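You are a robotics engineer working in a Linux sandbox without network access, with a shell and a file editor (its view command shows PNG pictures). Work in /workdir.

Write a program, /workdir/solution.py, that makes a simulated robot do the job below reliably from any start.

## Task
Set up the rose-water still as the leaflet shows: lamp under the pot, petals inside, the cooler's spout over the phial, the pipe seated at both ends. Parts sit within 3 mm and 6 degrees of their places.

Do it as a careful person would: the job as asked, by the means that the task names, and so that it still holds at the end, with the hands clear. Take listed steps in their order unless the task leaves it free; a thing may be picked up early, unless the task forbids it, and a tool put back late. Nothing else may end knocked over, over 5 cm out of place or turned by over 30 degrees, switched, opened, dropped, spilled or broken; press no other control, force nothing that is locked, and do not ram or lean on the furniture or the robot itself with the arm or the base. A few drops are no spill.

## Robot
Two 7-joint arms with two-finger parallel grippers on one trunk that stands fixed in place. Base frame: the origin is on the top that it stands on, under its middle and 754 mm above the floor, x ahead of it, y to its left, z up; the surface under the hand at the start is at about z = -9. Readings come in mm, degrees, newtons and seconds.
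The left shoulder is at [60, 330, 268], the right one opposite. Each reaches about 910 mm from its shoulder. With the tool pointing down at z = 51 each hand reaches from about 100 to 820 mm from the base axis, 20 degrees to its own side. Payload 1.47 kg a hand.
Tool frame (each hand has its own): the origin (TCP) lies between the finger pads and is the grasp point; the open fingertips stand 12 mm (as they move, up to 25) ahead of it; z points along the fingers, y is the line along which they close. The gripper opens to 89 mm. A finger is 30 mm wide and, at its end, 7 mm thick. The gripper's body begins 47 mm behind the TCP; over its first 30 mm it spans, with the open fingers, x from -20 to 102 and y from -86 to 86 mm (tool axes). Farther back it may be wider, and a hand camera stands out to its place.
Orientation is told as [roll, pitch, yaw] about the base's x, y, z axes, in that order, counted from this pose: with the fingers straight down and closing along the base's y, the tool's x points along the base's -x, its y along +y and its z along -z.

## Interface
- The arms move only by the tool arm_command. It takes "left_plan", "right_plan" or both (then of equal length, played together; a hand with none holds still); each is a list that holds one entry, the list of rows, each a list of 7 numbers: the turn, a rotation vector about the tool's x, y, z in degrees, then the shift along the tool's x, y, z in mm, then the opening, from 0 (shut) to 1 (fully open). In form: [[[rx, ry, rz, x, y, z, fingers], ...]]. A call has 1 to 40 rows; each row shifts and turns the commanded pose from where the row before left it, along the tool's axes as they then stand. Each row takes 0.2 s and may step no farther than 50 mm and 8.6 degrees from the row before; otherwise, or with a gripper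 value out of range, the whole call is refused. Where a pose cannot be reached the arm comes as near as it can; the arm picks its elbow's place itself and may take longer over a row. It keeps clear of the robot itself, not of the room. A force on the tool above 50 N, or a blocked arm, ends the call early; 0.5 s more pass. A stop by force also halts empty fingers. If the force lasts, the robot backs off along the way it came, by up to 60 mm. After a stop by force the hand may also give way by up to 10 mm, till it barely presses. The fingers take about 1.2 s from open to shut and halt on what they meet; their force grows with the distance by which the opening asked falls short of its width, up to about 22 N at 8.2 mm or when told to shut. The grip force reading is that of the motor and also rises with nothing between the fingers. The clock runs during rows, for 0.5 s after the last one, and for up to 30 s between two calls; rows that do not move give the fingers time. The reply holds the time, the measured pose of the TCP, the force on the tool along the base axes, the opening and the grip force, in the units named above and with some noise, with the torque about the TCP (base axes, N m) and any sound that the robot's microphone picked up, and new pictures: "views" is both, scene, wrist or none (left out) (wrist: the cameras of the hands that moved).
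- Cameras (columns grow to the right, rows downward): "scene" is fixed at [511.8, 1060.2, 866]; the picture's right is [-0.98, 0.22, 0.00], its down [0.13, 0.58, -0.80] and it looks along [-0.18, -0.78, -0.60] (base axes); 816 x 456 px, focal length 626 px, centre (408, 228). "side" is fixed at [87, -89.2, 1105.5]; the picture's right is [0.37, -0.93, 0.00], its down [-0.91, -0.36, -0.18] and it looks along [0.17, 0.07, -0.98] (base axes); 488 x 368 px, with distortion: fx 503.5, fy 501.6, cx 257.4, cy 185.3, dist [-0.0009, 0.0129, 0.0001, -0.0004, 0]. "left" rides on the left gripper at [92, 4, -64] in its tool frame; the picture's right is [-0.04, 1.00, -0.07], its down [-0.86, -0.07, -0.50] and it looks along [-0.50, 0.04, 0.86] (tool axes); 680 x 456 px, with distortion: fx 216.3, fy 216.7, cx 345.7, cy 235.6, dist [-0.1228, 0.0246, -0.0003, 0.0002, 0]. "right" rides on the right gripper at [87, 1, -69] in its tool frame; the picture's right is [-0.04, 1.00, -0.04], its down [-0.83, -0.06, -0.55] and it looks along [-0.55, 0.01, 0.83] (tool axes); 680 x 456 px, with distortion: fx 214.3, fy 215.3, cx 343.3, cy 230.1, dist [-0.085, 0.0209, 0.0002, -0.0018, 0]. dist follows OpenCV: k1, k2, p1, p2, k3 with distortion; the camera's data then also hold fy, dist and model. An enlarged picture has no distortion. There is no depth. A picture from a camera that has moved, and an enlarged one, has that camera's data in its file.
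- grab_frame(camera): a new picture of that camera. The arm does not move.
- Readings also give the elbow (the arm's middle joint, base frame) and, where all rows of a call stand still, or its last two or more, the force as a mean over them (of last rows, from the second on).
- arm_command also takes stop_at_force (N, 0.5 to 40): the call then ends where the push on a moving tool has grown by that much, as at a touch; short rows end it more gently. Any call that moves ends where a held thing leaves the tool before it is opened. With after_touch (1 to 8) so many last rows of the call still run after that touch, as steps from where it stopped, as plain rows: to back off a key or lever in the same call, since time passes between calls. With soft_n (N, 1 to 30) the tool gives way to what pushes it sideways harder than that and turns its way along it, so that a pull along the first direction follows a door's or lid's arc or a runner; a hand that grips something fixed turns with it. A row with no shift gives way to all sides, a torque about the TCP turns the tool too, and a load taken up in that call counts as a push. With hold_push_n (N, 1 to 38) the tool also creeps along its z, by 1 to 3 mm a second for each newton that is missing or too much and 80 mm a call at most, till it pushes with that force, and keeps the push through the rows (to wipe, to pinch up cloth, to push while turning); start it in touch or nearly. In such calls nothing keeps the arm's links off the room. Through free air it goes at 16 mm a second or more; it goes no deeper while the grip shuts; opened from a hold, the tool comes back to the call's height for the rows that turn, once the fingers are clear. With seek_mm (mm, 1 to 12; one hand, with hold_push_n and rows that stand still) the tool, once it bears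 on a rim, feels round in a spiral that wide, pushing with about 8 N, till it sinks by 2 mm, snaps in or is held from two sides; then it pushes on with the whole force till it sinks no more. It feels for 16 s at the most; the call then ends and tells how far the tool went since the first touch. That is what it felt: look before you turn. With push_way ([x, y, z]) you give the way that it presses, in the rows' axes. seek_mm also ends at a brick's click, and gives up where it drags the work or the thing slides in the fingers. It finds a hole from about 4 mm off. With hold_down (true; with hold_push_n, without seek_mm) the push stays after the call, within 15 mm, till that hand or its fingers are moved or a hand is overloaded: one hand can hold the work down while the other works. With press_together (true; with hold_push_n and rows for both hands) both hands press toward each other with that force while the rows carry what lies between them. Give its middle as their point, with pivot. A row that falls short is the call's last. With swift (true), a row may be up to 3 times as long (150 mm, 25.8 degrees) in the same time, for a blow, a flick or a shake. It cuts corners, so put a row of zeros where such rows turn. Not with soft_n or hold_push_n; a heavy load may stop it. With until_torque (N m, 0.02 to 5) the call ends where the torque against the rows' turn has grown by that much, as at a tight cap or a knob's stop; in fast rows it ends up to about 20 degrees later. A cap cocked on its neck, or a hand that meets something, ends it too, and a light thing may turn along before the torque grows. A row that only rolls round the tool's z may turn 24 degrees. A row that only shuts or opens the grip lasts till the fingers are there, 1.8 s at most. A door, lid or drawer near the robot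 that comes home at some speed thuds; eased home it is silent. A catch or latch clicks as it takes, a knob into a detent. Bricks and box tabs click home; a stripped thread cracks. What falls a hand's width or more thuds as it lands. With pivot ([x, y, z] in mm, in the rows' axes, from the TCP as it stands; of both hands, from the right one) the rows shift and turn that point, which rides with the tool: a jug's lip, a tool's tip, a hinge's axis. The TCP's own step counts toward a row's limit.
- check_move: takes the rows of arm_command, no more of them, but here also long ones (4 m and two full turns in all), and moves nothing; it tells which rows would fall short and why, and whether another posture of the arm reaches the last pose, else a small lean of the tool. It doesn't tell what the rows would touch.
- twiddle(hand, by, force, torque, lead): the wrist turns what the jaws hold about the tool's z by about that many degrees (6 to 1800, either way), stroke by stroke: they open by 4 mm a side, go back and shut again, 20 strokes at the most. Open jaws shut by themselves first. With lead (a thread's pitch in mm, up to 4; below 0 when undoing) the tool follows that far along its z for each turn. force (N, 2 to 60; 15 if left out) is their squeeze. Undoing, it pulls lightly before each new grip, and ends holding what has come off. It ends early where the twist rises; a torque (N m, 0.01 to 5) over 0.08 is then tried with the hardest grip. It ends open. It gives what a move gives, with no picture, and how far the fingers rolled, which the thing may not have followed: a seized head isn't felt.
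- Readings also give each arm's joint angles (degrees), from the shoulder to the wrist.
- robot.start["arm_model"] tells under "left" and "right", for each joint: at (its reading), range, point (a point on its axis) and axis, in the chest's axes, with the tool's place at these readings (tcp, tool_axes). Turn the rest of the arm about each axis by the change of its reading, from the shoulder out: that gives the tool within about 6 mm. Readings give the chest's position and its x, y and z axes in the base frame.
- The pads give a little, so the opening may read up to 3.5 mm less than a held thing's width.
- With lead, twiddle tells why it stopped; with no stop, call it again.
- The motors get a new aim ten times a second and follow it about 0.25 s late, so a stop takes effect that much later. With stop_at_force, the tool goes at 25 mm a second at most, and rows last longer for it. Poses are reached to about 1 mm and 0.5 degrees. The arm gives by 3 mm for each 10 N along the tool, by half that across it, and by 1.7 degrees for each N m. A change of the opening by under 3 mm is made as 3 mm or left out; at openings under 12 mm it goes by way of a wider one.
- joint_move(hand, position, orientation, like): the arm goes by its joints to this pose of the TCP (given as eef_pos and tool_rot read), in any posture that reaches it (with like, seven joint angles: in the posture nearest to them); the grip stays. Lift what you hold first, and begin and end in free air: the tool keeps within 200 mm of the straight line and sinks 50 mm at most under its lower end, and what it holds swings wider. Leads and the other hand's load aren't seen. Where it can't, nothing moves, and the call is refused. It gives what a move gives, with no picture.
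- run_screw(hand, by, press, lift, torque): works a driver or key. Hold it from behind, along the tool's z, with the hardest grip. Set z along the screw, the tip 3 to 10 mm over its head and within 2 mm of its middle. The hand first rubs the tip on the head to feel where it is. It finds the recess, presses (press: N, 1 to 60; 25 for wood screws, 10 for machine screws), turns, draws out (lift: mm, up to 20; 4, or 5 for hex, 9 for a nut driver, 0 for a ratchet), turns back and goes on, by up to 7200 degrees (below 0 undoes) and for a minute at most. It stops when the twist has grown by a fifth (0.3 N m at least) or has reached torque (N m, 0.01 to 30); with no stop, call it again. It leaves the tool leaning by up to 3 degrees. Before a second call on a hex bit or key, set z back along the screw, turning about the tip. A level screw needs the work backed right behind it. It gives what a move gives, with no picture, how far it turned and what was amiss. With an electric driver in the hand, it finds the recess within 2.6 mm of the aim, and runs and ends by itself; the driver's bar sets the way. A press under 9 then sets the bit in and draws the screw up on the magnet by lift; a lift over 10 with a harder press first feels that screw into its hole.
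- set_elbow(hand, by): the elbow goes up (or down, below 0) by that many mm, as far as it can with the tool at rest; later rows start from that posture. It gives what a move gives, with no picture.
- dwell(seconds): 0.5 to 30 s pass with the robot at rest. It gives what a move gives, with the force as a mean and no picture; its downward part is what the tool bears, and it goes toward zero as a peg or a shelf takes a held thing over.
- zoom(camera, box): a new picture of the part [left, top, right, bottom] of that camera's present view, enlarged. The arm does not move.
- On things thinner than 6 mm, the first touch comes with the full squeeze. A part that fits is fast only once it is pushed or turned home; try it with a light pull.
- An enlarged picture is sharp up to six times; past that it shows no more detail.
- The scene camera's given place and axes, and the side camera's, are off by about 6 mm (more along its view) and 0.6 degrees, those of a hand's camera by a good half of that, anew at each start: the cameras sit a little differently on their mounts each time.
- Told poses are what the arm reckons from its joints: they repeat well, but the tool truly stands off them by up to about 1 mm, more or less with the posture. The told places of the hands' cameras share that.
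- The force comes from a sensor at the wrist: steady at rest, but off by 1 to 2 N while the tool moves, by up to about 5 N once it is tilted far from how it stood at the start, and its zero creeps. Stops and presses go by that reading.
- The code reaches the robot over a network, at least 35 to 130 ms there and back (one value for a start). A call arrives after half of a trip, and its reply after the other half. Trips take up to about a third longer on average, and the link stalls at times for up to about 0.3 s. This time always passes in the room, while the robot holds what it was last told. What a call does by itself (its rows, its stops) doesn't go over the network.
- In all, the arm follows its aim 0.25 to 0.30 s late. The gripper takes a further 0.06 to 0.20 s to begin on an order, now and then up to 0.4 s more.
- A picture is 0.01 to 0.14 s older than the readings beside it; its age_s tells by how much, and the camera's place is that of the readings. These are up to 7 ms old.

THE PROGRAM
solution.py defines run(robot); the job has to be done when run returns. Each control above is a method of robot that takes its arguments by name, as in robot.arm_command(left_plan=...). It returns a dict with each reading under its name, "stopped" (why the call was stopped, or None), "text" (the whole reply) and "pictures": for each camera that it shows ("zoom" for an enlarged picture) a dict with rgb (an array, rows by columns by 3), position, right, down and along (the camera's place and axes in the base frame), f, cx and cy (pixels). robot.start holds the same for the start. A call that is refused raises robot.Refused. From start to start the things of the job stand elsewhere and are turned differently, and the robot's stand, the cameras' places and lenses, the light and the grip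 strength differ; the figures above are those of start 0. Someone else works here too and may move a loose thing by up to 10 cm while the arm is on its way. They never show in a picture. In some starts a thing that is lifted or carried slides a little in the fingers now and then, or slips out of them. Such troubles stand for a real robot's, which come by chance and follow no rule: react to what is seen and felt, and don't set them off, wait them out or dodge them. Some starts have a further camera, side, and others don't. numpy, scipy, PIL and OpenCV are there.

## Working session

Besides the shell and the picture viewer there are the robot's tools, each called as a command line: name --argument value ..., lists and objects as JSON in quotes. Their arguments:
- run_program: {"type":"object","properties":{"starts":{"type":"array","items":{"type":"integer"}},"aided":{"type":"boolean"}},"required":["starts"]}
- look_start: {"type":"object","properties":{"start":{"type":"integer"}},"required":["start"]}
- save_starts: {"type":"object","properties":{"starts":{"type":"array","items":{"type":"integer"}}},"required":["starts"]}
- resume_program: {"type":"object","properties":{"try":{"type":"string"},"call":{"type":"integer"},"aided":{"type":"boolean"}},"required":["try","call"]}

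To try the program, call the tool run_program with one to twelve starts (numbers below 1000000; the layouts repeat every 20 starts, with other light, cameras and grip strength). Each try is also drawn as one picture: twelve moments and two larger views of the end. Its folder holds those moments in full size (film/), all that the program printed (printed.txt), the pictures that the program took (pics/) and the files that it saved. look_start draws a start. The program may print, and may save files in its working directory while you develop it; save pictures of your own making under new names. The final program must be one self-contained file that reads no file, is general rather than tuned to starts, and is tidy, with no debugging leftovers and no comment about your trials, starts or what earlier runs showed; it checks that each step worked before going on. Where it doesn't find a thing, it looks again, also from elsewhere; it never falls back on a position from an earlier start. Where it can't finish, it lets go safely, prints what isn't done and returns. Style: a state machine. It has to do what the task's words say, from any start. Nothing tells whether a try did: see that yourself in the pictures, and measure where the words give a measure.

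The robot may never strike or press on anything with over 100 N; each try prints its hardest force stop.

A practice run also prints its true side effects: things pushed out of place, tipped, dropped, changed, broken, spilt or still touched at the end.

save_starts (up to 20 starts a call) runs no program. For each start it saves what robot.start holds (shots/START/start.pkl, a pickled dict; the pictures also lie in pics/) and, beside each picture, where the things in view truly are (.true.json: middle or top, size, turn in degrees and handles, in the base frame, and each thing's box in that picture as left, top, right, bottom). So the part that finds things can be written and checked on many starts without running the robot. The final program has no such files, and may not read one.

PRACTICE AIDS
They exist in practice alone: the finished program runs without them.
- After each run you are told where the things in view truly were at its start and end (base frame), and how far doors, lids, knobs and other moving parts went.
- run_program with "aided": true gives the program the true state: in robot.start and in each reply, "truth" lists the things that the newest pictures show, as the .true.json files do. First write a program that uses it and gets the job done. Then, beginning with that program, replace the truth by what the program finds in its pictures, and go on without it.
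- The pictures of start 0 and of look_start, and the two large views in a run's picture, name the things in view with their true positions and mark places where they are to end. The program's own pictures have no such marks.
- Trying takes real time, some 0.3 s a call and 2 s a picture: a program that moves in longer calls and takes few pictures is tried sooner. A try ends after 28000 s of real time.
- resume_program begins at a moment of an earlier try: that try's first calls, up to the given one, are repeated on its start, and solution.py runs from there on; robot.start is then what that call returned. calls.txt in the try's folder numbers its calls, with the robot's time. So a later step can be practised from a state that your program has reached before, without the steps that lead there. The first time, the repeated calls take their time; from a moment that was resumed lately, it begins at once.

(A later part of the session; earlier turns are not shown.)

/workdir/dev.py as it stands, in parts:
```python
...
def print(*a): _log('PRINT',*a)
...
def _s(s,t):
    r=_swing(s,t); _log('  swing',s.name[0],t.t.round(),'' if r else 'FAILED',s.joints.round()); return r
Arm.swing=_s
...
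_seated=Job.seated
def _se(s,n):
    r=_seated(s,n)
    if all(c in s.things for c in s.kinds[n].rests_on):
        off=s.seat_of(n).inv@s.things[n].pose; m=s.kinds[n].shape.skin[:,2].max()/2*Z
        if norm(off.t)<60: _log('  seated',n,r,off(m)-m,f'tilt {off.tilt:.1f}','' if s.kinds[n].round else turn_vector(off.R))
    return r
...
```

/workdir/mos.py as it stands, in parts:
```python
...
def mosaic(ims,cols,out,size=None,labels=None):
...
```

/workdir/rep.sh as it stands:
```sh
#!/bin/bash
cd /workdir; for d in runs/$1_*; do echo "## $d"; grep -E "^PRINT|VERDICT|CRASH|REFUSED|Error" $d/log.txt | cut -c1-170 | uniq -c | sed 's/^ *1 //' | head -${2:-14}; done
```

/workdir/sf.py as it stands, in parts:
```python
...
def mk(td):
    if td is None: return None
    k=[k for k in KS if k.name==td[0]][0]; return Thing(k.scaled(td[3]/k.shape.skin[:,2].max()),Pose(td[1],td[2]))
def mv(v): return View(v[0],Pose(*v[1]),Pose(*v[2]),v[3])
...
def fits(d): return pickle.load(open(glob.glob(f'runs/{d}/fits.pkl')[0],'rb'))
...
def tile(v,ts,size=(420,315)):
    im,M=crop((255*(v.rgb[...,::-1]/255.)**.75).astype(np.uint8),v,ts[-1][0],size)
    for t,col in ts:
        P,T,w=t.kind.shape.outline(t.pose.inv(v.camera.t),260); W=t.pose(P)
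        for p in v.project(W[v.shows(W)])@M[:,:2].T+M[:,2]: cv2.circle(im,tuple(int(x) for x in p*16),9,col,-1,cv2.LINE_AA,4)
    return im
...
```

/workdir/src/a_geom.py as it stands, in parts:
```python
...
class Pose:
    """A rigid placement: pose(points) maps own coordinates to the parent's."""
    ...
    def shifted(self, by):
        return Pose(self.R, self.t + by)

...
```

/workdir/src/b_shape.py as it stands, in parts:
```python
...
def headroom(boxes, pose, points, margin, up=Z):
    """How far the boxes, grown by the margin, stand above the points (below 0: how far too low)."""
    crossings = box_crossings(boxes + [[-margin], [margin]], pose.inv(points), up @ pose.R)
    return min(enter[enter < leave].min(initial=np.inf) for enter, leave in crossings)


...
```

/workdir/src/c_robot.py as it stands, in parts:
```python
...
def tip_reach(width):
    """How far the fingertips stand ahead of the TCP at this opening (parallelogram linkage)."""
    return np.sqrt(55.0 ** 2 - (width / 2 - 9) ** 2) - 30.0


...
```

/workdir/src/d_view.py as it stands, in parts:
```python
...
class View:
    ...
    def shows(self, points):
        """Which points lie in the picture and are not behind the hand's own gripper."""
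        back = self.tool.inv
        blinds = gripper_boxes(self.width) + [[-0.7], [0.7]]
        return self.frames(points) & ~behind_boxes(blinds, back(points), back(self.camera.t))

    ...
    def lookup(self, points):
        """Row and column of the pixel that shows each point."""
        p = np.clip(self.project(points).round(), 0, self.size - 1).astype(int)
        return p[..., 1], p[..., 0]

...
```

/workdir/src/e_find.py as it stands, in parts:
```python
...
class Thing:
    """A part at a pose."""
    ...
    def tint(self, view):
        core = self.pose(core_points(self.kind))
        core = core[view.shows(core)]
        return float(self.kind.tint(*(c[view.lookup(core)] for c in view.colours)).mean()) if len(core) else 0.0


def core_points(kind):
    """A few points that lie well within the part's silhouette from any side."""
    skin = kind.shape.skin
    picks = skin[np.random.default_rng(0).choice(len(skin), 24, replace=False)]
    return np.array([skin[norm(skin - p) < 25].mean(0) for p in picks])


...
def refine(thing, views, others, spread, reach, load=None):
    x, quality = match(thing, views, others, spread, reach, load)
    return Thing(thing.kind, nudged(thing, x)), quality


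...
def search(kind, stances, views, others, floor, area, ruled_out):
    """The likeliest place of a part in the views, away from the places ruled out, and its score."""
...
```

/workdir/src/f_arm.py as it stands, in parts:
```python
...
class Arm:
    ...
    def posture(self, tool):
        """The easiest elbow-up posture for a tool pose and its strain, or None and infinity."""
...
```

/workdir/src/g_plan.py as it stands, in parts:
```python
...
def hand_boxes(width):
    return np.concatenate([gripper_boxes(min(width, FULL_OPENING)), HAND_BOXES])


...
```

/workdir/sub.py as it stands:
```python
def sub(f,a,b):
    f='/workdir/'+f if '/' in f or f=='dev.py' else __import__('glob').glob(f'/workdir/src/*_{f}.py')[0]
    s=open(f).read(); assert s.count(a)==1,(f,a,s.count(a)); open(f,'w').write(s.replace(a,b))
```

```bash
cd /workdir && ./rep.sh 013
```

```text
## runs/013_start61
     52   REFUSED joint_move it found no way there; nothing moved
PRINT phial: no hand can take it where it is
CRASH Traceback (most recent call last):
TypeError: _se() got an unexpected keyword argument 'slack'
## runs/013_start62
      4 PRINT lamp: it ended 4 mm above its seat
PRINT lamp: it ended 5 mm above its seat
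      4 PRINT lamp: it ended 4 mm above its seat
PRINT Not done, not in place: lamp, phial, pot, basket, dome, cooler, pipe.
VERDICT lamp:182.1/0 phial:237.2/0 pot:521.8/8 basket:400.5/0 dome:403.6/0 cooler:186.8/80 pipe:288.7/87 BAD t=318.1
## runs/013_start63
      2 PRINT pot: cannot see how it sits in the hand
CRASH Traceback (most recent call last):
TypeError: _se() got an unexpected keyword argument 'slack'
## runs/013_start64
     30   REFUSED joint_move it found no way there; nothing moved
CRASH Traceback (most recent call last):
TypeError: _se() got an unexpected keyword argument 'slack'
## runs/013_start68
PRINT stand: cannot find: lamp
      3 PRINT lamp: cannot find: lamp
PRINT lamp: it is no longer where it was
      5 PRINT lamp: cannot find: lamp
PRINT Not done, not in place: lamp, phial, pot, basket, dome, cooler, pipe.
VERDICT lamp:319.9/0 phial:362.0/0 pot:300.8/0 basket:241.8/0 dome:211.4/0 cooler:232.0/118 pipe:360.8/39 BAD t=606.8
## runs/013_start70
     30   REFUSED joint_move it found no way there; nothing moved
CRASH Traceback (most recent call last):
TypeError: _se() got an unexpected keyword argument 'slack'
## runs/013_start72
     10   REFUSED joint_move it found no way there; nothing moved
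      2 PRINT pot: cannot see how it sits in the hand
CRASH Traceback (most recent call last):
TypeError: _se() got an unexpected keyword argument 'slack'
## runs/013_start73
      8   REFUSED joint_move it found no way there; nothing moved
      2 PRINT pipe: it ended -2 mm above its seat
CRASH Traceback (most recent call last):
TypeError: _se() got an unexpected keyword argument 'slack'
## runs/013_start74
PRINT phial: it ended 6 mm above its seat
     40   REFUSED joint_move it found no way there; nothing moved
PRINT basket: no longer where last seen: basket
CRASH Traceback (most recent call last):
TypeError: _se() got an unexpected keyword argument 'slack'
## runs/013_start75
     20   REFUSED joint_move it found no way there; nothing moved
PRINT lamp: no hand can take it where it is
     10   REFUSED joint_move it found no way there; nothing moved
PRINT dome: the move was stopped in row 6 (left hand): the held thing left the tool; the commanded pose is now the measured one
CRASH Traceback (most recent call last):
TypeError: _se() got an unexpected keyword argument 'slack'
```

```bash
cd /workdir && python3 - <<'E'
from sub import sub
sub('dev.py','''def _se(s,n):
    r=_seated(s,n)''','''def _se(s,n,**k):
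    r=_seated(s,n,**k)''')
sub('dev.py',"'' if r else 'FAILED',s.joints.round())","'' if r else ('FAILED',s.posture(t)[0]),s.joints.round())")
E
for s in 61 64 70 72 73 74 75; do echo $s; grep -m2 -B2 FAILED runs/013_start$s/log.txt | grep swing| cut -c1-100; done; grep -A6 FAILED runs/013_start70/log.txt | tail -8 | cut -c1-120; grep -m3 joint_move runs/013_start70/calls.txt | cut -c1-250; grep -n -m2 -i refus runs/013_start70/calls.txt | cut -c1-400
```

```text
61
  swing l [167. -36. 242.]  [ 72. -41.   2. 165.   4.  19.  -4.]
  swing l [ 214. -213.  242.] FAILED [ 72. -41.   2. 165.   4.  19.  -4.]
  swing l [171. -38. 242.]  [ 72. -40.   1. 165.   2.  19.  -2.]
  swing l [ 218. -215.  242.] FAILED [ 72. -40.   1. 165.   2.  19.  -2.]
64
  swing r [ 331. -677.  398.]  [-53.  -6.   1.  96.   0.  90.   0.]
  swing l [ 190. -322.  243.] FAILED [-50.  -6.  -2.  96.  -0.  90.   0.]
  swing l [ 190. -322.  243.] FAILED [-50.  -6.  -2.  96.  -0.  90.   0.]
70
  swing r [ 331. -677.  398.]  [-52.  -6.   0.  96.   0.  91.   0.]
  swing l [ 197. -325.  248.] FAILED [-52.  -6.   0.  95.   0.  90.   0.]
  swing l [ 197. -325.  248.] FAILED [-52.  -6.   0.  95.   0.  90.   0.]
72
  swing l [331. 677. 398.]  [-51.  -6.  -1.  96.   0.  90.  -0.]
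  swing r [174. 281. 248.] FAILED [-52.  -6.   0.  95.  -0.  90.  -0.]
  swing r [174. 281. 248.] FAILED [-52.  -6.   0.  95.  -0.  90.  -0.]
73
  swing l [331. 677. 398.]  [-52.  -6.  -0.  96.   0.  90.   0.]
  swing r [181. 327. 242.] FAILED [-51.  -6.  -1.  96.  -0.  90.   0.]
  swing r [174. 305. 242.] FAILED [-51.  -6.  -1.  96.  -0.  90.   0.]
74
  swing l [331. 677. 398.]  [-51.  -6.  -1.  96.   0.  90.   0.]
  swing r [175. 312. 247.] FAILED [-53.  -6.   1.  95.  -0.  91.   0.]
  swing r [175. 313. 247.] FAILED [-53.  -6.   1.  95.  -0.  91.   0.]
75
  swing l [331. 677. 398.]  [-52.  -6.   0.  96.   0.  90.  -0.]
  swing r [193. 324. 243.] FAILED [-50.  -6.  -2.  96.  -0.  90.   0.]
  swing r [193. 324. 243.] FAILED [-50.  -6.  -2.  96.  -0.  90.   0.]
  REFUSED joint_move it found no way there; nothing moved
  swing l [ 197. -325.  248.] FAILED [-52.  -6.   0.  95.   0.  90.   0.]
  swing l [331. 677. 398.]  [-52.  -6.  -0.  96.   0.  90.   0.]
  swing r [ 204. -344.  248.]  [ -4. -44.   0. 149.  -1. 101.  -2.]
  follow r 2 -> [ 203.5 -344.5  128. ] err [-0.28 -0.14 -0.84] 0.4d w 88.7 F [ 0.2 -0.1  0. ] 
== GRASP phial t=207.3 real=363
  follow r 2 -> [ 203.5 -344.4  128. ] err [0.  0.1 0. ] 0.0d w 52.8 F [ 0.1 -0.1  0.1] 
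  fit#35 phial 1 q 0.61 dx [-0.53  0.16 -0.86 -0.2  -4.97  0.01]  at [ 203.59 -344.2     4.38] tilt 5.0 
1 3.9 s joint_move
3 8.6 s joint_move
5 12.3 s joint_move
```

```bash
cd /workdir && grep -m1 -A32 "== GRASP lamp" runs/013_start62/log.txt | grep -v -E "fit#[0-9]+ (pot|basket|dome|cooler|pipe|phial)" | cut -c1-170; grep -m2 -E "mount" runs/013_start62/log.txt; grep -m1 "stand 2" runs/013_start62/log.txt; echo; grep -B8 -m1 "cannot see how" runs/013_start72/log.txt | cut -c1-170;  grep -B9 -A14 -m1 "cannot see how" runs/013_start63/log.txt | cut -c1-170
```

```text
== GRASP lamp t=157.7 real=290
  follow l 2 -> [181.9 425.6 101.1] err [-0.1  0.  -0.1] 0.0d w 33.1 F [ 0.  -0.3  0.1] 
  fit#25 lamp 1 q 0.78 dx [-1.44 -0.68 -0.48  0.96  0.27  0.01]  at [182.58 428.25   1.09] tilt 0.9 
  fit#28 lamp 1 q 0.99 dx [-1.14  0.13  0.96  0.08  0.2  -0.  ]  at [182.9  428.79   2.52] tilt 0.3 
  follow l 2 -> [181.7 425.4  50.6] err [ 0.21 -0.32 -0.01] 0.2d w 33.1 F [ 0.  -0.2 -0.1] 
  fit#29 lamp 1 q 0.95 dx [-0.42 -0.59  0.35 -0.04 -0.01 -0.  ]  at [182.48 428.19   2.87] tilt 0.3 
  follow l 1 -> [181.7 425.4  50.6] err [ 0.64  0.24 -0.36] 0.4d w 33.1 F [ 0.  -0.1  0. ] 
  follow l 2 -> [181.7 425.4  50.7] err [0.  0.  0.1] 0.0d w 16.8 F [0.4 0.  0.1] 
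  follow l 1 -> [181.2 425.6  76.5] err [-0.5  0.2  0.8] 0.0d w 16.8 F [ 0.2 -0.3 -0.6] 
  fit#30 lamp 1 q 0.96 dx [-0.25  0.49  0.11 -0.   -0.18 -0.31]  at [17.14 -0.15 44.75] tilt 162.2 
  fit#31 lamp 1 q 0.96 dx [-0.27  0.49  0.12 -0.01 -0.23 -0.3 ]  at [17.12 -0.15 44.76] tilt 162.2 
== CARRY lamp t=168.1 real=305
  follow l 19 -> [325.2  31.2 119.6] err [ 1.59 -0.19 -2.  ] 0.3d w 16.8 F [-0.8  0.1 -0.5] 
  follow l 4 -> [354.9 -24.9 121.4] err [ 0.    0.68 -0.25] 0.3d w 16.8 F [-0.6  0.1 -0.5] 
  fit#32 stand 2 q 0.82 dx [ 0.31  0.81  0.62 -0.09 -0.    0.11] [ 0.   -0.07 -0.02 -0.06] at [277.18 -35.41  -5.22] tilt 0.2 yaw -174.0
== SEAT lamp t=179.0 real=322
  fit#33 lamp 1 q 0.97 dx [-0.16  0.07  0.18 -0.05 -0.1   0.06]  at [16.96 -0.06 44.93] tilt 162.3 
  fit#34 lamp 1 q 0.96 dx [-0.18  0.08  0.21 -0.06 -0.13  0.06]  at [16.93 -0.06 44.96] tilt 162.3 
  follow l 2 -> [354.5 -25.2  77.5] err [-0.8  -0.55  0.84] 0.2d w 16.8 F [-0.7  0.1 -0.5] 
  fit#35 lamp 1 q 0.69 dx [-0.18  0.04  0.12 -0.14 -0.28  0.24]  at [16.71  0.02 45.06] tilt 162.6 
  fit#36 lamp 1 q 0.68 dx [-0.2   0.04  0.14 -0.14 -0.4   0.24]  at [16.66  0.03 45.08] tilt 162.7 
  follow l 1 -> [355.5 -24.7  72.4] err [ 0.26  0.04 -0.3 ] 0.3d w 16.8 F [-0.8 -0.2 -0.4] 
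  follow l 1 -> [355.4 -24.8  69. ] err [ 0.16 -0.05  0.3 ] 0.4d w 16.8 F [-0.8 -0.1 -0.3] 
  follow l 1 -> [355.1 -24.2  63.4] err [-0.14  0.59  8.8 ] 0.1d w 16.8 F [-0.9  0.4 -0.1] stopped in row 6 (left hand): the force on the tool changed by as much as was a
PRINT lamp: it ended 4 mm above its seat
== RECOVER lamp t=186.7 real=333
  follow l 1 -> [355.2 -25.   93.9] err [ 0.1 -0.8  0.5] 0.0d w 16.8 F [-0.9 -0.1 -0.6] 
  fit#37 lamp 1 q 0.97 dx [ 0.25 -0.01 -0.21  0.02  0.31 -0.04]  at [17.04  0.   44.85] tilt 162.2 
  fit#38 lamp 1 q 0.97 dx [ 0.27 -0.01 -0.23  0.03  0.39 -0.04]  at [17.08  0.   44.82] tilt 162.2 
== CARRY lamp t=188.7 real=337
  follow l 3 -> [323.9  32.5 121.7] err [ 0.35  0.39 -0.58] 0.2d w 16.8 F [-0.9  0.  -0.5] 
  mount [ 1.25 -0.75  0.15] [ 0.13 -0.01  0.11] 0.92
  mount [-5.47 -2.22 11.17] [ 0.14 -0.12 -0.46] 0.92
  fit#1 stand 2 q 0.80 dx [-2.01 -0.27 -0.87 -0.06  0.02  0.17] [-0.01 -1.55  0.63 -1.06] at [276.87 -36.14  -5.84] tilt 0.1 yaw -174.1

  fit#63 pot 1 q 0.97 dx [-0.77  1.19  0.26 -0.07 -0.14  0.  ]  at [366.65 360.06   5.71] tilt 0.2 
  follow l 2 -> [366.6 360.5  97. ] err [-0.36  0.29 -0.61] 0.2d w 70.7 F [-0.2  0.1  0.5] 
  fit#64 pot 1 q 0.96 dx [ 0.43  0.04  0.48 -0.02 -0.05  0.  ]  at [367.13 360.09   6.19] tilt 0.2 
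  follow l 1 -> [367.6 360.5  98.4] err [0.25 0.23 0.31] 0.3d w 70.7 F [-0.1 -0.1  0.1] 
  follow l 2 -> [367.8 360.   98.4] err [ 0.2 -0.5  0. ] 0.0d w 53.7 F [0.4 0.3 0.4] 
  follow l 1 -> [366.8 360.  123.2] err [-1.   0.  -0.2] 0.0d w 53.7 F [-0.5  0.   0. ] 
  fit#65 pot 1 q 0.25 dx [ 0.11  0.15  0.14  0.17 -0.39  0.01]  at [-1.04 -0.12 92.34] tilt 179.4 
  fit#66 pot 1 q 0.29 dx [-3.12 -0.16  0.51 -0.22  0.5  -0.  ]  at [-3.53 -0.11 92.71] tilt 179.6 
PRINT pot: cannot see how it sits in the hand
  fit#60 basket 1 q 0.59 dx [-2.37  0.38  2.4   0.03 -3.   -0.01]  at [291.8  317.29   2.34] tilt 1.7 
  fit#61 pot 1 q 0.87 dx [-1.26 -1.01  1.18  0.01 -0.03  0.06]  at [377.74 531.13  -1.07] tilt 14.1 
  follow l 2 -> [378.3 554.5  92.1] err [0.07 0.17 0.75] 0.4d w 73.3 F [-0.2  0.4  0.3] 
  fit#62 pot 1 q 0.88 dx [ 0.46  0.25  0.87 -0.02 -0.16  0.07]  at [378.35 531.36  -0.2 ] tilt 14.1 
  follow l 1 -> [378.2 554.7  92.3] err [-0.35  0.1   0.09] 0.4d w 73.3 F [-0.1  0.4  0.4] 
  follow l 2 -> [378.3 554.7  92.3] err [0.1 0.  0. ] 0.0d w 56.2 F [-0.1  0.3  0.7] 
  follow l 1 -> [377.8 554.  117. ] err [-0.5 -0.7 -0.3] 0.1d w 56.2 F [ 0.1  0.7 -2.7] 
  fit#63 pot 1 q 0.26 dx [-1.37 -0.12 -0.37 -0.05 -0.6   0.01]  at [-1.15  0.24 95.02] tilt 179.8 
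  fit#64 pot 1 q 0.26 dx [-0.82 -0.1  -1.6  -0.07 -4.66 -0.01]  at [-4.17  0.28 93.65] tilt 175.8 
PRINT pot: cannot see how it sits in the hand
== RECOVER pot t=290.4 real=515
  follow l 1 -> [377.1 553.9 146.6] err [-0.7 -0.1 -0.4] 0.0d w 56.2 F [-0.1  0.7 -2.9] 
  fit#65 pot 1 q 0.24 dx [-1.57 -0.09 -0.88  0.16 -0.16  0.  ]  at [-0.97  0.09 94.52] tilt 179.7 
  fit#66 pot 1 q 0.24 dx [-1.71 -0.18  0.97 -0.14 -3.2  -0.01]  at [-3.78  0.26 96.3 ] tilt 177.2 
PRINT pot: cannot see how it sits in the hand
== RECOVER pot t=292.6 real=520
  follow l 1 -> [378.  553.9 176.6] err [0.9 0.  0. ] 0.0d w 56.2 F [ 0.   0.6 -3. ] 
== SET_ASIDE pot t=294.8 real=523
  follow l 15 -> [418.5 225.1 160.1] err [-1.49 -0.16 -0.91] 0.2d w 55.9 F [ 0.1  0.  -3.1] 
  follow l 1 -> [420.9 225.7 113.8] err [0.91 0.44 6.25] 0.5d w 55.9 F [ 0.2 -0.1 -3.4] stopped in row 12 (left hand): the force on the tool changed by as much as was ask
  follow l 2 -> [421.2 225.8 114. ] err [0.3 0.1 0.2] 0.1d w 65.0 F [0.6 0.9 0.1] 
  TRUTH copper still pot [379.0, 545.0, 50.0] -> [432.0, 232.0, 45.0] yaw -166.0 tilt 0 size [109.0, 107.0, 102.0]
  follow l 1 -> [421.3 225.  133.8] err [ 0.14 -0.6  -0.2 ] 0.1d w 65.0 F [ 0.1  0.1 -0.4] 
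  follow l 1 -> [420.5 225.2 179.2] err [-0.72  0.58  0.4 ] 0.0d w 65.0 F [ 0.  -0.1 -0.2] 
```

```bash
cd /workdir && python3 sf.py 013_start72 64 65 013_start63 63 013_start62 35 32; grep -E "search.* lamp|fit.* lamp" runs/013_start68/log.txt | head -12 | cut -c1-150; grep -E "cooler" runs/013_start73/log.txt | tail -22 | cut -c1-170
```

```text
  search#11 lamp 1 0.39 (array([261.7 , 688.31,  21.68]), 4.5, 0) 5.0s
  search#12 lamp 1 0.40 (array([ 68.84, 694.47,  24.6 ]), 13.9, 58) 24.6s
  search#13 lamp 2 0.55 (array([ 66.5 , 690.52,  28.03]), 125.2, -170) 39.1s
  fit#14 lamp 2 q 0.16 dx [ 1.01 -1.65 -1.51 -2.43 -0.79 -3.3 ] [ 0.   -0.18 -0.01  0.15] at [ 58.05 689.12  30.17] tilt 124.5 
  search#15 lamp 1 0.26 (array([ 39.43, 727.44,  23.57]), 3.4, 0) 0.8s
  search#16 lamp 1 0.28 (array([ 43.73, 730.71,  28.5 ]), 9.3, 67) 1.3s
  search#17 lamp 2 0.38 (array([ 18.85, 735.44,  25.96]), 125.9, 157) 1.5s
  search#20 lamp 1 0.34 (array([403.68, 682.6 ,  19.85]), 4.0, 0) 3.4s
  search#21 lamp 1 0.34 (array([321.16, 682.12,  23.51]), 14.7, 164) 11.7s
  search#22 lamp 2 0.47 (array([  70.18, -662.29,   29.31]), 124.8, 177) 16.3s
  fit#23 lamp 2 q 0.23 dx [ 1.07  0.76  0.73  0.2  -2.92  0.76] [ 0.   -0.04  0.07  0.02] at [  61.66 -660.88   33.28] tilt 121.9 
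  search#24 lamp 1 0.17 (array([  69.04, -644.18,   23.62]), 0.5, 0) 0.7s
  fit#104 cooler 1 q 0.88 dx [ 0.25  0.31 -0.09 -0.15 -0.07  0.94]  at [-0.12  0.15 82.74] tilt 179.9 yaw 145.3
  fit#105 cooler 1 q 0.88 dx [ 0.26  0.32 -0.1  -0.15 -0.07  0.92]  at [-0.11  0.15 82.73] tilt 179.9 yaw 145.3
== CARRY cooler t=393.7 real=622
== SEAT cooler t=399.3 real=631
  fit#107 cooler 1 q 0.86 dx [ 0.24  0.02 -0.06 -0.1   0.14  0.11]  at [ 0.27  0.29 82.66] tilt 179.8 yaw 145.4
  fit#108 cooler 1 q 0.86 dx [ 0.25  0.03 -0.06 -0.1   0.15  0.09]  at [ 0.29  0.29 82.65] tilt 179.8 yaw 145.4
  fit#109 cooler 1 q 0.86 dx [ 0.01  0.02  0.04 -0.    0.    0.05]  at [ 0.29  0.33 82.69] tilt 179.8 yaw 145.5
  fit#110 cooler 1 q 0.86 dx [ 0.01  0.02  0.04 -0.    0.    0.05]  at [ 0.29  0.33 82.69] tilt 179.8 yaw 145.5
  TRUTH coil cooler [330.0, -249.0, 59.0] -> [238.0, -55.0, 136.0] yaw 13.0 tilt 0 size [91.0, 56.0, 113.0]
== CHECK cooler t=410.3 real=644
  fit#111 cooler 1 q 0.93 dx [ 0.59  0.01 -0.57  0.16  0.01 -0.25]  at [219.65 -59.44  78.17] tilt 0.1 yaw -118.2
  seated cooler True [-0.21  0.2   0.4 ] tilt 0.1 [-0.06  0.06  0.  ]
== CHOOSE cooler t=410.3 real=645
  fit#119 cooler 3 q 0.85 dx [ 0.34 -0.32 -0.06  0.27 -0.21 -0.04] [ 0.   -0.03  0.01  0.    0.01 -0.    0.  ] at [220.21 -59.49  78.18] tilt 0.4 yaw -118.3
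  fit#121 cooler 1 q 0.63 dx [ 0.59 -2.54 -0.34  0.    0.    0.  ]  at [220.8  -62.04  77.84] tilt 0.4 yaw -118.3
  fit#125 cooler 1 q 0.67 dx [ 0.6  -2.86 -0.43  0.    0.    0.  ]  at [220.81 -62.35  77.75] tilt 0.4 yaw -118.3
  fit#129 cooler 3 q 0.85 dx [-0.33 -0.56  0.09  0.05 -0.03  0.03] [ 0.    0.   -0.    0.01  0.02 -0.   -0.01] at [219.91 -60.    78.28] tilt 0.5 yaw -118.3
  fit#131 cooler 1 q 0.68 dx [ 0.95 -2.62 -0.41  0.    0.    0.  ]  at [220.86 -62.62  77.87] tilt 0.5 yaw -118.3
  fit#135 cooler 1 q 0.64 dx [ 0.75 -2.89 -0.43  0.    0.    0.  ]  at [220.66 -62.89  77.85] tilt 0.5 yaw -118.3
  fit#139 cooler 3 q 0.84 dx [-0.17  0.13 -0.13 -0.04  0.12  0.02] [ 0.   -0.03  0.01 -0.   -0.   -0.    0.01] at [219.62 -59.91  78.14] tilt 0.4 yaw -118.2
  fit#141 cooler 1 q 0.68 dx [ 0.85 -2.8  -0.33  0.    0.    0.  ]  at [220.47 -62.71  77.81] tilt 0.4 yaw -118.2
  fit#145 cooler 1 q 0.68 dx [ 0.72 -2.96 -0.39  0.    0.    0.  ]  at [220.33 -62.88  77.75] tilt 0.4 yaw -118.2
```

View /workdir/w/m.png

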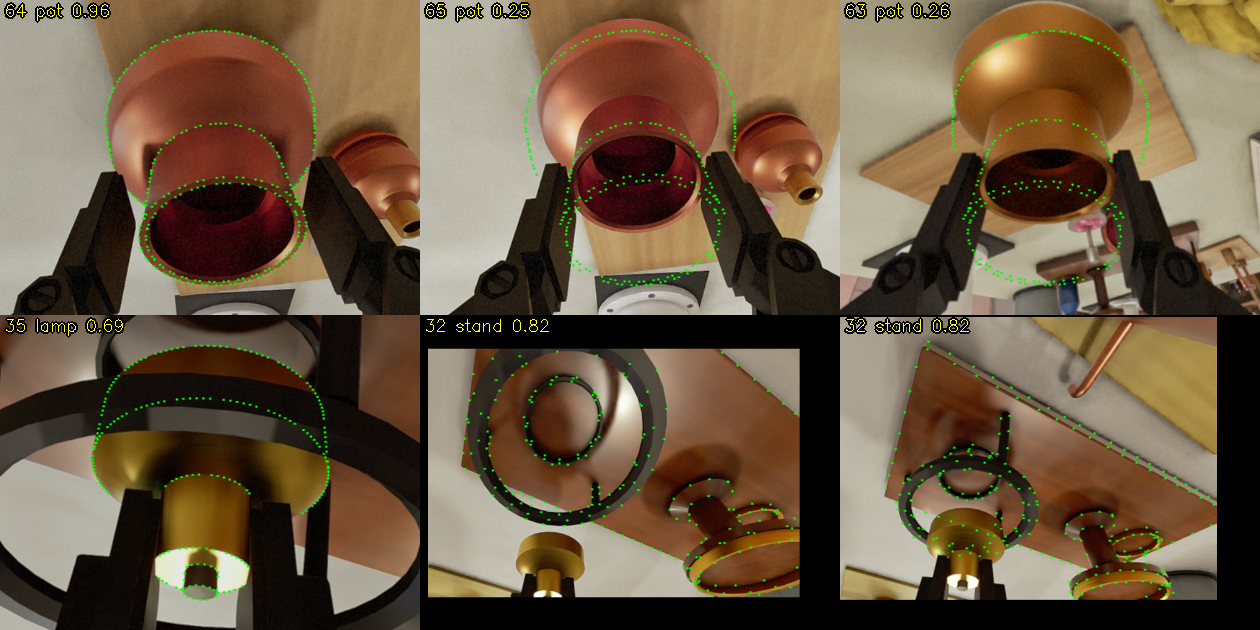

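```bash
cd /workdir && cat > w/t1.py <<'E'
import sys; sys.path.insert(0,'.')
from sf import *
for d,ids in (('013_start72',(65,67)),('013_start63',(63,65))):
    F=fits(d)
    for i in ids:
        t=mk(F[i][0]); v=[mv(x) for x in F[i][2]]
        b=max((refine(Thing(t.kind,t.pose.shifted(z*Z)),v,[],(4,.4,4,.6,7,1.5),14) for z in (0,10,20,30)),key=lambda r:r[1])
        print(d,i,b[1],b[0].pose.t-t.pose.t,b[0].pose.tilt,'top',b[0].points[:,2].min(),'tip',tip_reach(v[0].width))
F=fits('013_start62'); st=mk(F[32][1]); v=mv(F[32][2][1]); tool=Pose(v.tool.R,(355.1,-24.2,63.4))
print(tool.R)
for k,b in enumerate(hand_boxes(16.8)): print(k,round(headroom(b[None],tool,st.points,0),1),end='; ')
F=fits('013_start68'); ims=[]
k=mk(F[11][0]).kind; t=Thing(k,Pose(t=(231,412,9.5)))
for i in (11,20):
  for x in F[i][2]:
    v=mv(x)
    if v.shows(t.points).mean()>.3:
        r,q=refine(t,[v],[],(4,4,4,5,5,5),10); ims.append(tile(v,[(r,(0,255,0))],(300,225))); c=r.pose(core_points(k))
        print('lamp',q,r.tint(v),[np.median(cc[v.lookup(c)]).round(2) for cc in v.colours])
        full=v.rgb[...,::-1]
ims=ims[:2]+[full]
mosaic(ims,3,'w/m.png',(420,315))
E
python3 w/t1.py; grep -A8 "== RECOVER pot" runs/013_start72/log.txt | grep follow | head -3| cut -c1-170; grep -B3 -A3 "TRUTH onion" runs/013_start63/log.txt | cut -c1-170 | head -8;  grep -B12 -A8 "held thing left" runs/013_start75/log.txt | cut -c1-170 | tail -16
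```

```text
013_start72 65 0.9769129157066345 [-0.76  0.04 24.99] 179.62126677860817 top 21.618078451829433 tip 22.022855554073537
013_start72 67 0.9704142212867737 [-0.57 -0.   25.  ] 179.7154029121037 top 21.669247703072898 tip 22.022855554073537
013_start63 63 0.4214285910129547 [12.28 -0.84 20.96] 171.32750961037897 top 12.355636696784003 tip 21.57702977101338
013_start63 65 0.4010349214076996 [12.34 -0.84 20.99] 171.26860173750927 top 12.3699368173598 tip 21.57702977101338
[[ 0.45 -0.88 -0.15]
 [-0.84 -0.48  0.27]
 [-0.31  0.01 -0.95]]
0 24.3; 1 32.2; 2 53.1; 3 56.1; 4 18.0; 5 26.4; 6 25.0; 7 31.6; 8 53.7; 9 51.7; 10 18.5; 11 26.0; 12 36.9; 13 59.0; 14 133.0; 15 79.5; 16 115.6; lamp 0.6777777671813965 0.538818895816803 [np.float32(0.48), np.float32(0.58), np.float32(147.93)]
lamp 0.701008677482605 0.6813888549804688 [np.float32(0.34), np.float32(0.55), np.float32(162.33)]
lamp 0.6225065588951111 0.5181047320365906 [np.float32(0.49), np.float32(0.59), np.float32(123.45)]
lamp 0.5857245326042175 0.49086037278175354 [np.float32(0.48), np.float32(0.54), np.float32(130.65)]
  follow l 1 -> [367.1 360.  153.3] err [0.3 0.  0.1] 0.1d w 53.7 F [-0.1  0.2 -2.6] 
  follow l 1 -> [367.2 360.  183.1] err [ 0.1  0.  -0.2] 0.0d w 53.7 F [ 0.2  0.  -3. ] 
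  follow l 10 -> [420.  149.4 163. ] err [-0.53 -0.59  1.  ] 0.4d w 53.7 F [-0.2  0.2 -2.7] 
  fit#30 lamp 1 q 0.92 dx [-0.12  0.09  0.09  0.02 -0.23  0.  ]  at [-0.05 -0.2  45.88] tilt 179.6 
== CARRY lamp t=182.9 real=371
  TRUTH petal basket [293.0, 316.0, 35.0] -> [290.0, 315.0, 35.0] yaw -158.0 tilt 0 size [49.0, 49.0, 64.0]
  TRUTH onion dome [342.0, 335.0, 36.0] -> [307.0, 237.0, 19.0] yaw 145.0 tilt 111 size [58.0, 58.0, 66.0]
  follow l 19 -> [267.5  88.3 120.2] err [-0.05 -0.63 -0.15] 0.4d w 17.5 F [-0.2 -0.1 -1. ] 
  follow l 4 -> [317.5  46.6 120. ] err [ 0.74  0.13 -0.42] 0.3d w 17.5 F [-0.3 -0.3 -0.8] 
  fit#31 stand 2 q 0.84 dx [-1.45  0.11 -0.34 -0.02 -0.01 -0.16] [ 0.   -0.06 -0.08 -0.  ] at [235.03  65.97  -8.18] tilt 0.1 yaw 166.2
  fit#100 dome 1 q 0.79 dx [-2.07  0.95 -0.04  0.13  0.35 -0.  ]  at [294.34 332.16   0.47] tilt 0.4 
  fit#101 dome 1 q 0.98 dx [-1.37  0.87  0.77 -0.01 -0.05 -0.  ]  at [295.28 332.01   1.28] tilt 0.1 
  follow l 2 -> [291.8 331.3  80.6] err [ 0.5  -0.56 -0.13] 0.3d w 32.8 F [ 0.   0.2 -0.2] 
  fit#102 dome 1 q 0.96 dx [ 0.23 -0.06  0.45 -0.03 -0.06 -0.  ]  at [295.54 331.93   1.73] tilt 0.1 
  follow l 1 -> [291.1 332.3  81.7] err [-0.38  0.47  0.52] 0.3d w 32.8 F [ 0.2  0.4 -0.2] 
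  follow l 2 -> [291.  332.3  81.6] err [-0.1  0.  -0.1] 0.1d w 16.4 F [ 0.1  0.4 -0.2] 
  follow l 1 -> [291.1 332.  106.4] err [ 0.1 -0.3 -0.2] 0.1d w 0.0 F [ 0.2  0.  -0.2] stopped in row 6 (left hand): the held thing left the tool; the commanded pose is n
PRINT dome: the move was stopped in row 6 (left hand): the held thing left the tool; the commanded pose is now the measured one
== RECOVER dome t=435.3 real=634
  TRUTH onion dome [297.0, 332.0, 36.0] -> [298.0, 348.0, 36.0] yaw 148.0 tilt 0 size [56.0, 56.0, 65.0]
  follow l 2 -> [291.  332.  106.2] err [-0.1  0.  -0.2] 0.1d w 7.9 F [ 0.   0.3 -0.5] 
  follow l 2 -> [290.7 331.7 254.8] err [-0.3  -0.3   0.44] 0.1d w 7.9 F [ 0.4  0.4 -0.3] 
== INSPECT dome t=439.0 real=637
  swing l [304. 225. 254.]  [ 24. -46.  -0. 151.  -0.  72.  -0.]
  swing l [152.  71. 254.]  [ 69. -42.   1. 149.   1.  72.  -1.]
  fit#103 stand 2 q 0.78 dx [-0.14  0.06 -0.47 -0.03 -0.01  0.07] [ 0.   -0.4   0.22 -0.17] at [276.39  93.94  -6.82] tilt 0.2 yaw -14.3
```

View /workdir/w/m.png

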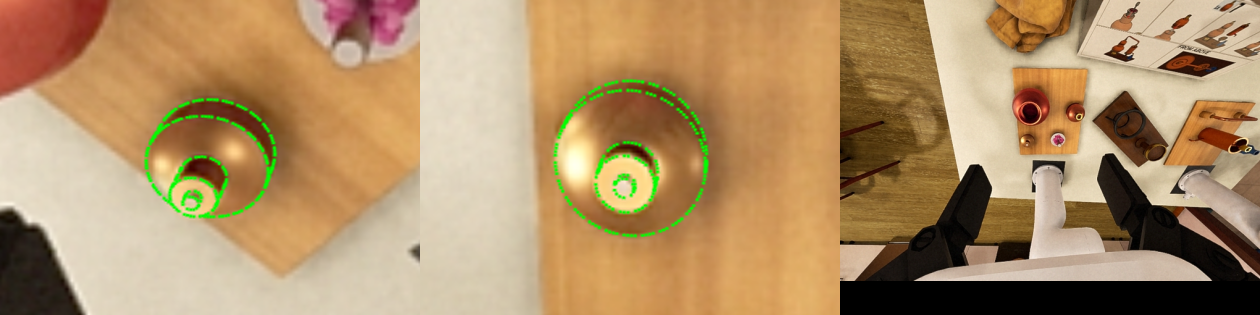

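```bash
cd /workdir; cat > w/seats.py <<'E'
import sys,glob,re,numpy as np,collections
D=collections.defaultdict(list)
for r in sys.argv[1:]:
  for f in sorted(glob.glob(f'runs/{r}_*/log.txt')):
    st=None
    for l in open(f):
        if l.startswith('=='): st=l.split()[1:3]
        elif st[0]=='SEAT' and 'follow' in l and 'force on the tool' in l:
            e=np.array(re.search(r'err \[(.*?)\]',l)[1].split(),float); D[st[1],'stop'].append(f'{e[2]-5:.1f}')
        elif st[0]=='CHECK' and 'seated' in l:
            e=np.array(re.search(r'\[(.*?)\]',l)[1].split(),float); D[st[1],'z'].append(f'{e[2]:.1f}'); D[st[1],'xy'].append(f'{np.hypot(*e[:2]):.1f}')
        elif st[0]=='CHECK' and 'fit#' in l: D[st[1],'q'].append(l.split()[4][1:])
for k in sorted(D): print(*k,' '.join(D[k]))
E
python3 w/seats.py 012 013; grep -E "search" runs/013_start63/log.txt | head -14 | cut -c1-110; grep -h mount runs/01[23]*/log.txt | cut -c8-60 | tr -s ' ' | tr '\n' ';'
```

```text
basket q .87 .90 .86 .87 .86
basket stop 0.0 -0.1 -0.3 0.2 0.4
basket xy 0.7 1.7 0.5 0.8 1.2
basket z -0.3 0.2 0.1 0.3 0.3
cooler q .92 .90 .91 .93
cooler stop 1.4 1.3 1.0 0.9
cooler xy 0.7 0.1 0.9 0.3
cooler z 0.5 1.2 0.7 0.4
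dome q .88 .83 .87 .81
dome stop 0.6 0.1 0.4 0.2
dome xy 0.2 0.8 0.9 0.8
dome z 0.4 0.6 0.1 -0.2
lamp q .91 .90 .86 .91 .91 .94 .91 .89 .95 .91 .93
lamp stop 0.6 0.4 0.3 0.3 3.8 3.8 3.6 4.0 4.6 4.4 4.1 3.8 4.0 0.8 0.5 0.7 1.0 0.5 0.9 0.6
lamp xy 0.4 0.8 0.2 0.4 1.2 0.8 0.5 0.7 0.9 1.0 0.7
lamp z 0.6 1.0 1.2 1.3 1.5 1.4 1.2 1.4 0.5 1.2 0.6
phial q .97 .97 .97 .93 .86 .93 .98 .94
phial stop 1.6 1.1 1.0 1.0 0.8 0.8 6.0 0.8 0.3
phial xy 0.6 0.8 1.1 0.9 0.5 0.5 0.7 0.7
phial z 1.3 1.7 1.5 1.6 0.5 0.2 1.2 0.9
pipe q .77 .88 .79 .91
pipe stop 7.1 7.2 5.2 5.2 5.2 3.9 3.1 2.2 -0.3 0.4 -0.5
pipe xy 0.4 0.9 0.1 1.4
pipe z 3.1 -0.8 -0.1 0.7
pot q .94 .97 .95 .96 .95 .95
pot stop 1.1 0.5 1.6 1.4 0.9 1.1
pot xy 0.7 0.2 0.3 0.8 0.7 0.8
pot z -0.1 -0.2 1.1 0.2 0.2 0.3
  search#0 stand 1 0.61 (array([236.89,  64.86,  40.56]), 1.2, 167) 42.0s
  search#2 pot 1 0.54 (array([378.99, 545.32,  43.72]), 12.2, 0) 2.6s
  search#3 pot 1 0.55 (array([378.78, 544.71,  44.52]), 13.8, 39) 31.5s
  search#4 pot 3 0.40 (array([378.72, 546.1 ,  40.74]), 69.6, 87) 60.8s
  search#6 pot 1 0.36 (array([378.85, 548.42,  46.48]), 3.0, 0) 0.5s
  search#7 pot 1 0.75 (array([379.25, 540.96,  47.16]), 14.0, 124) 1.7s
  search#8 pot 3 0.29 (array([381.35, 552.86,  50.17]), 111.1, 158) 4.9s
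  search#9 cooler 1 0.63 (array([ 322.46, -178.46,   56.63]), 0.2, -107) 19.4s
  search#10 dome 1 0.77 (array([383.66, 592.26,  27.88]), 1.1, 0) 1.5s
  search#11 phial 1 0.56 (array([ 302.39, -275.81,   28.34]), 1.5, 0) 0.7s
  search#12 phial 1 0.54 (array([ 302.91, -273.36,   28.86]), 5.3, -142) 11.2s
  search#13 phial 1 0.29 (array([ 304.95, -282.55,   20.87]), 95.4, 78) 8.4s
  search#15 phial 1 0.85 (array([ 302.59, -276.21,   32.15]), 0.0, 0) 0.2s
  search#16 basket 1 0.73 (array([293.02, 316.84,  31.86]), 1.3, 0) 0.5s
 [-3.31 -0.13 -1.43] [ 0.22 -0. -0.01] 0.93; [-1.59 -1.11 -1.95] [0.1 0.08 0.1 ] 0.91; [ 1.09 1.85 -0.12] [ 0.15 -0.05 -0.4 ] 0.91; [-0.41 -2.18 5.52] [-0.02 -0.05 0.03] 0.91; [-1.83 -0.97 2.98] [-0.04 0. -0.16] 0.93; [-9.44 1.73 6.81] [-0.18 -0.03 -0.07] 0.92; [-2.44 -0.74 4.99] [ 0.22 0.12 -0.43] 0.91; [1.42 1.38 1.56] [ 0.16 0.08 -0.1 ] 0.92; [ 1.25 -0.75 0.15] [ 0.13 -0.01 0.11] 0.92; [-5.47 -2.22 11.17] [ 0.14 -0.12 -0.46] 0.92; [ 4.86 2.96 -1.6 ] [-0.08 0.01 -0.11] 0.91; [ 6.03 -0.03 -4.93] [ 0.01 -0. -0.09] 0.92; [ 2.59 -1.5 -4.55] [0.16 0.09 0.18] 0.92; [-1.5 2.59 -4.57] [-0.05 -0.02 -0.05] 0.91; [-4.6 5.1 4.22] [-0.03 0.01 -0.04] 0.93; [-1.21 -1.08 0.52] [-0.12 0.06 0.03] 0.91; [ 1.45 4.36 -2.99] [-0.12 -0.09 0.16] 0.92; [2.8 3.26 2.16] [0.1 0.19 0.1 ] 0.92; [-1.17 -3.05 -1.3 ] [-0.07 -0.02 -0.04] 0.94; [-0.96 -1.24 4.3 ] [-0.05 -0.1 -0.12] 0.93; [-2.37 1.01 4.05] [ 0.15 -0.08 -0.06] 0.93; [0.61 1.44 3.69] [ 0.23 -0.01 -0.34] 0.92; [-1.45 0.32 4.05] [ 0.01 0.02 -0.14] 0.93; [-0.8 0.47 -5.1 ] [-0.06 -0.1 0.16] 0.92; [-1.56 1.48 1.36] [-0.09 0.04 -0.15] 0.92; [ 0.76 -0.59 -0.3 ] [0.03 0. 0.06] 0.92;
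```

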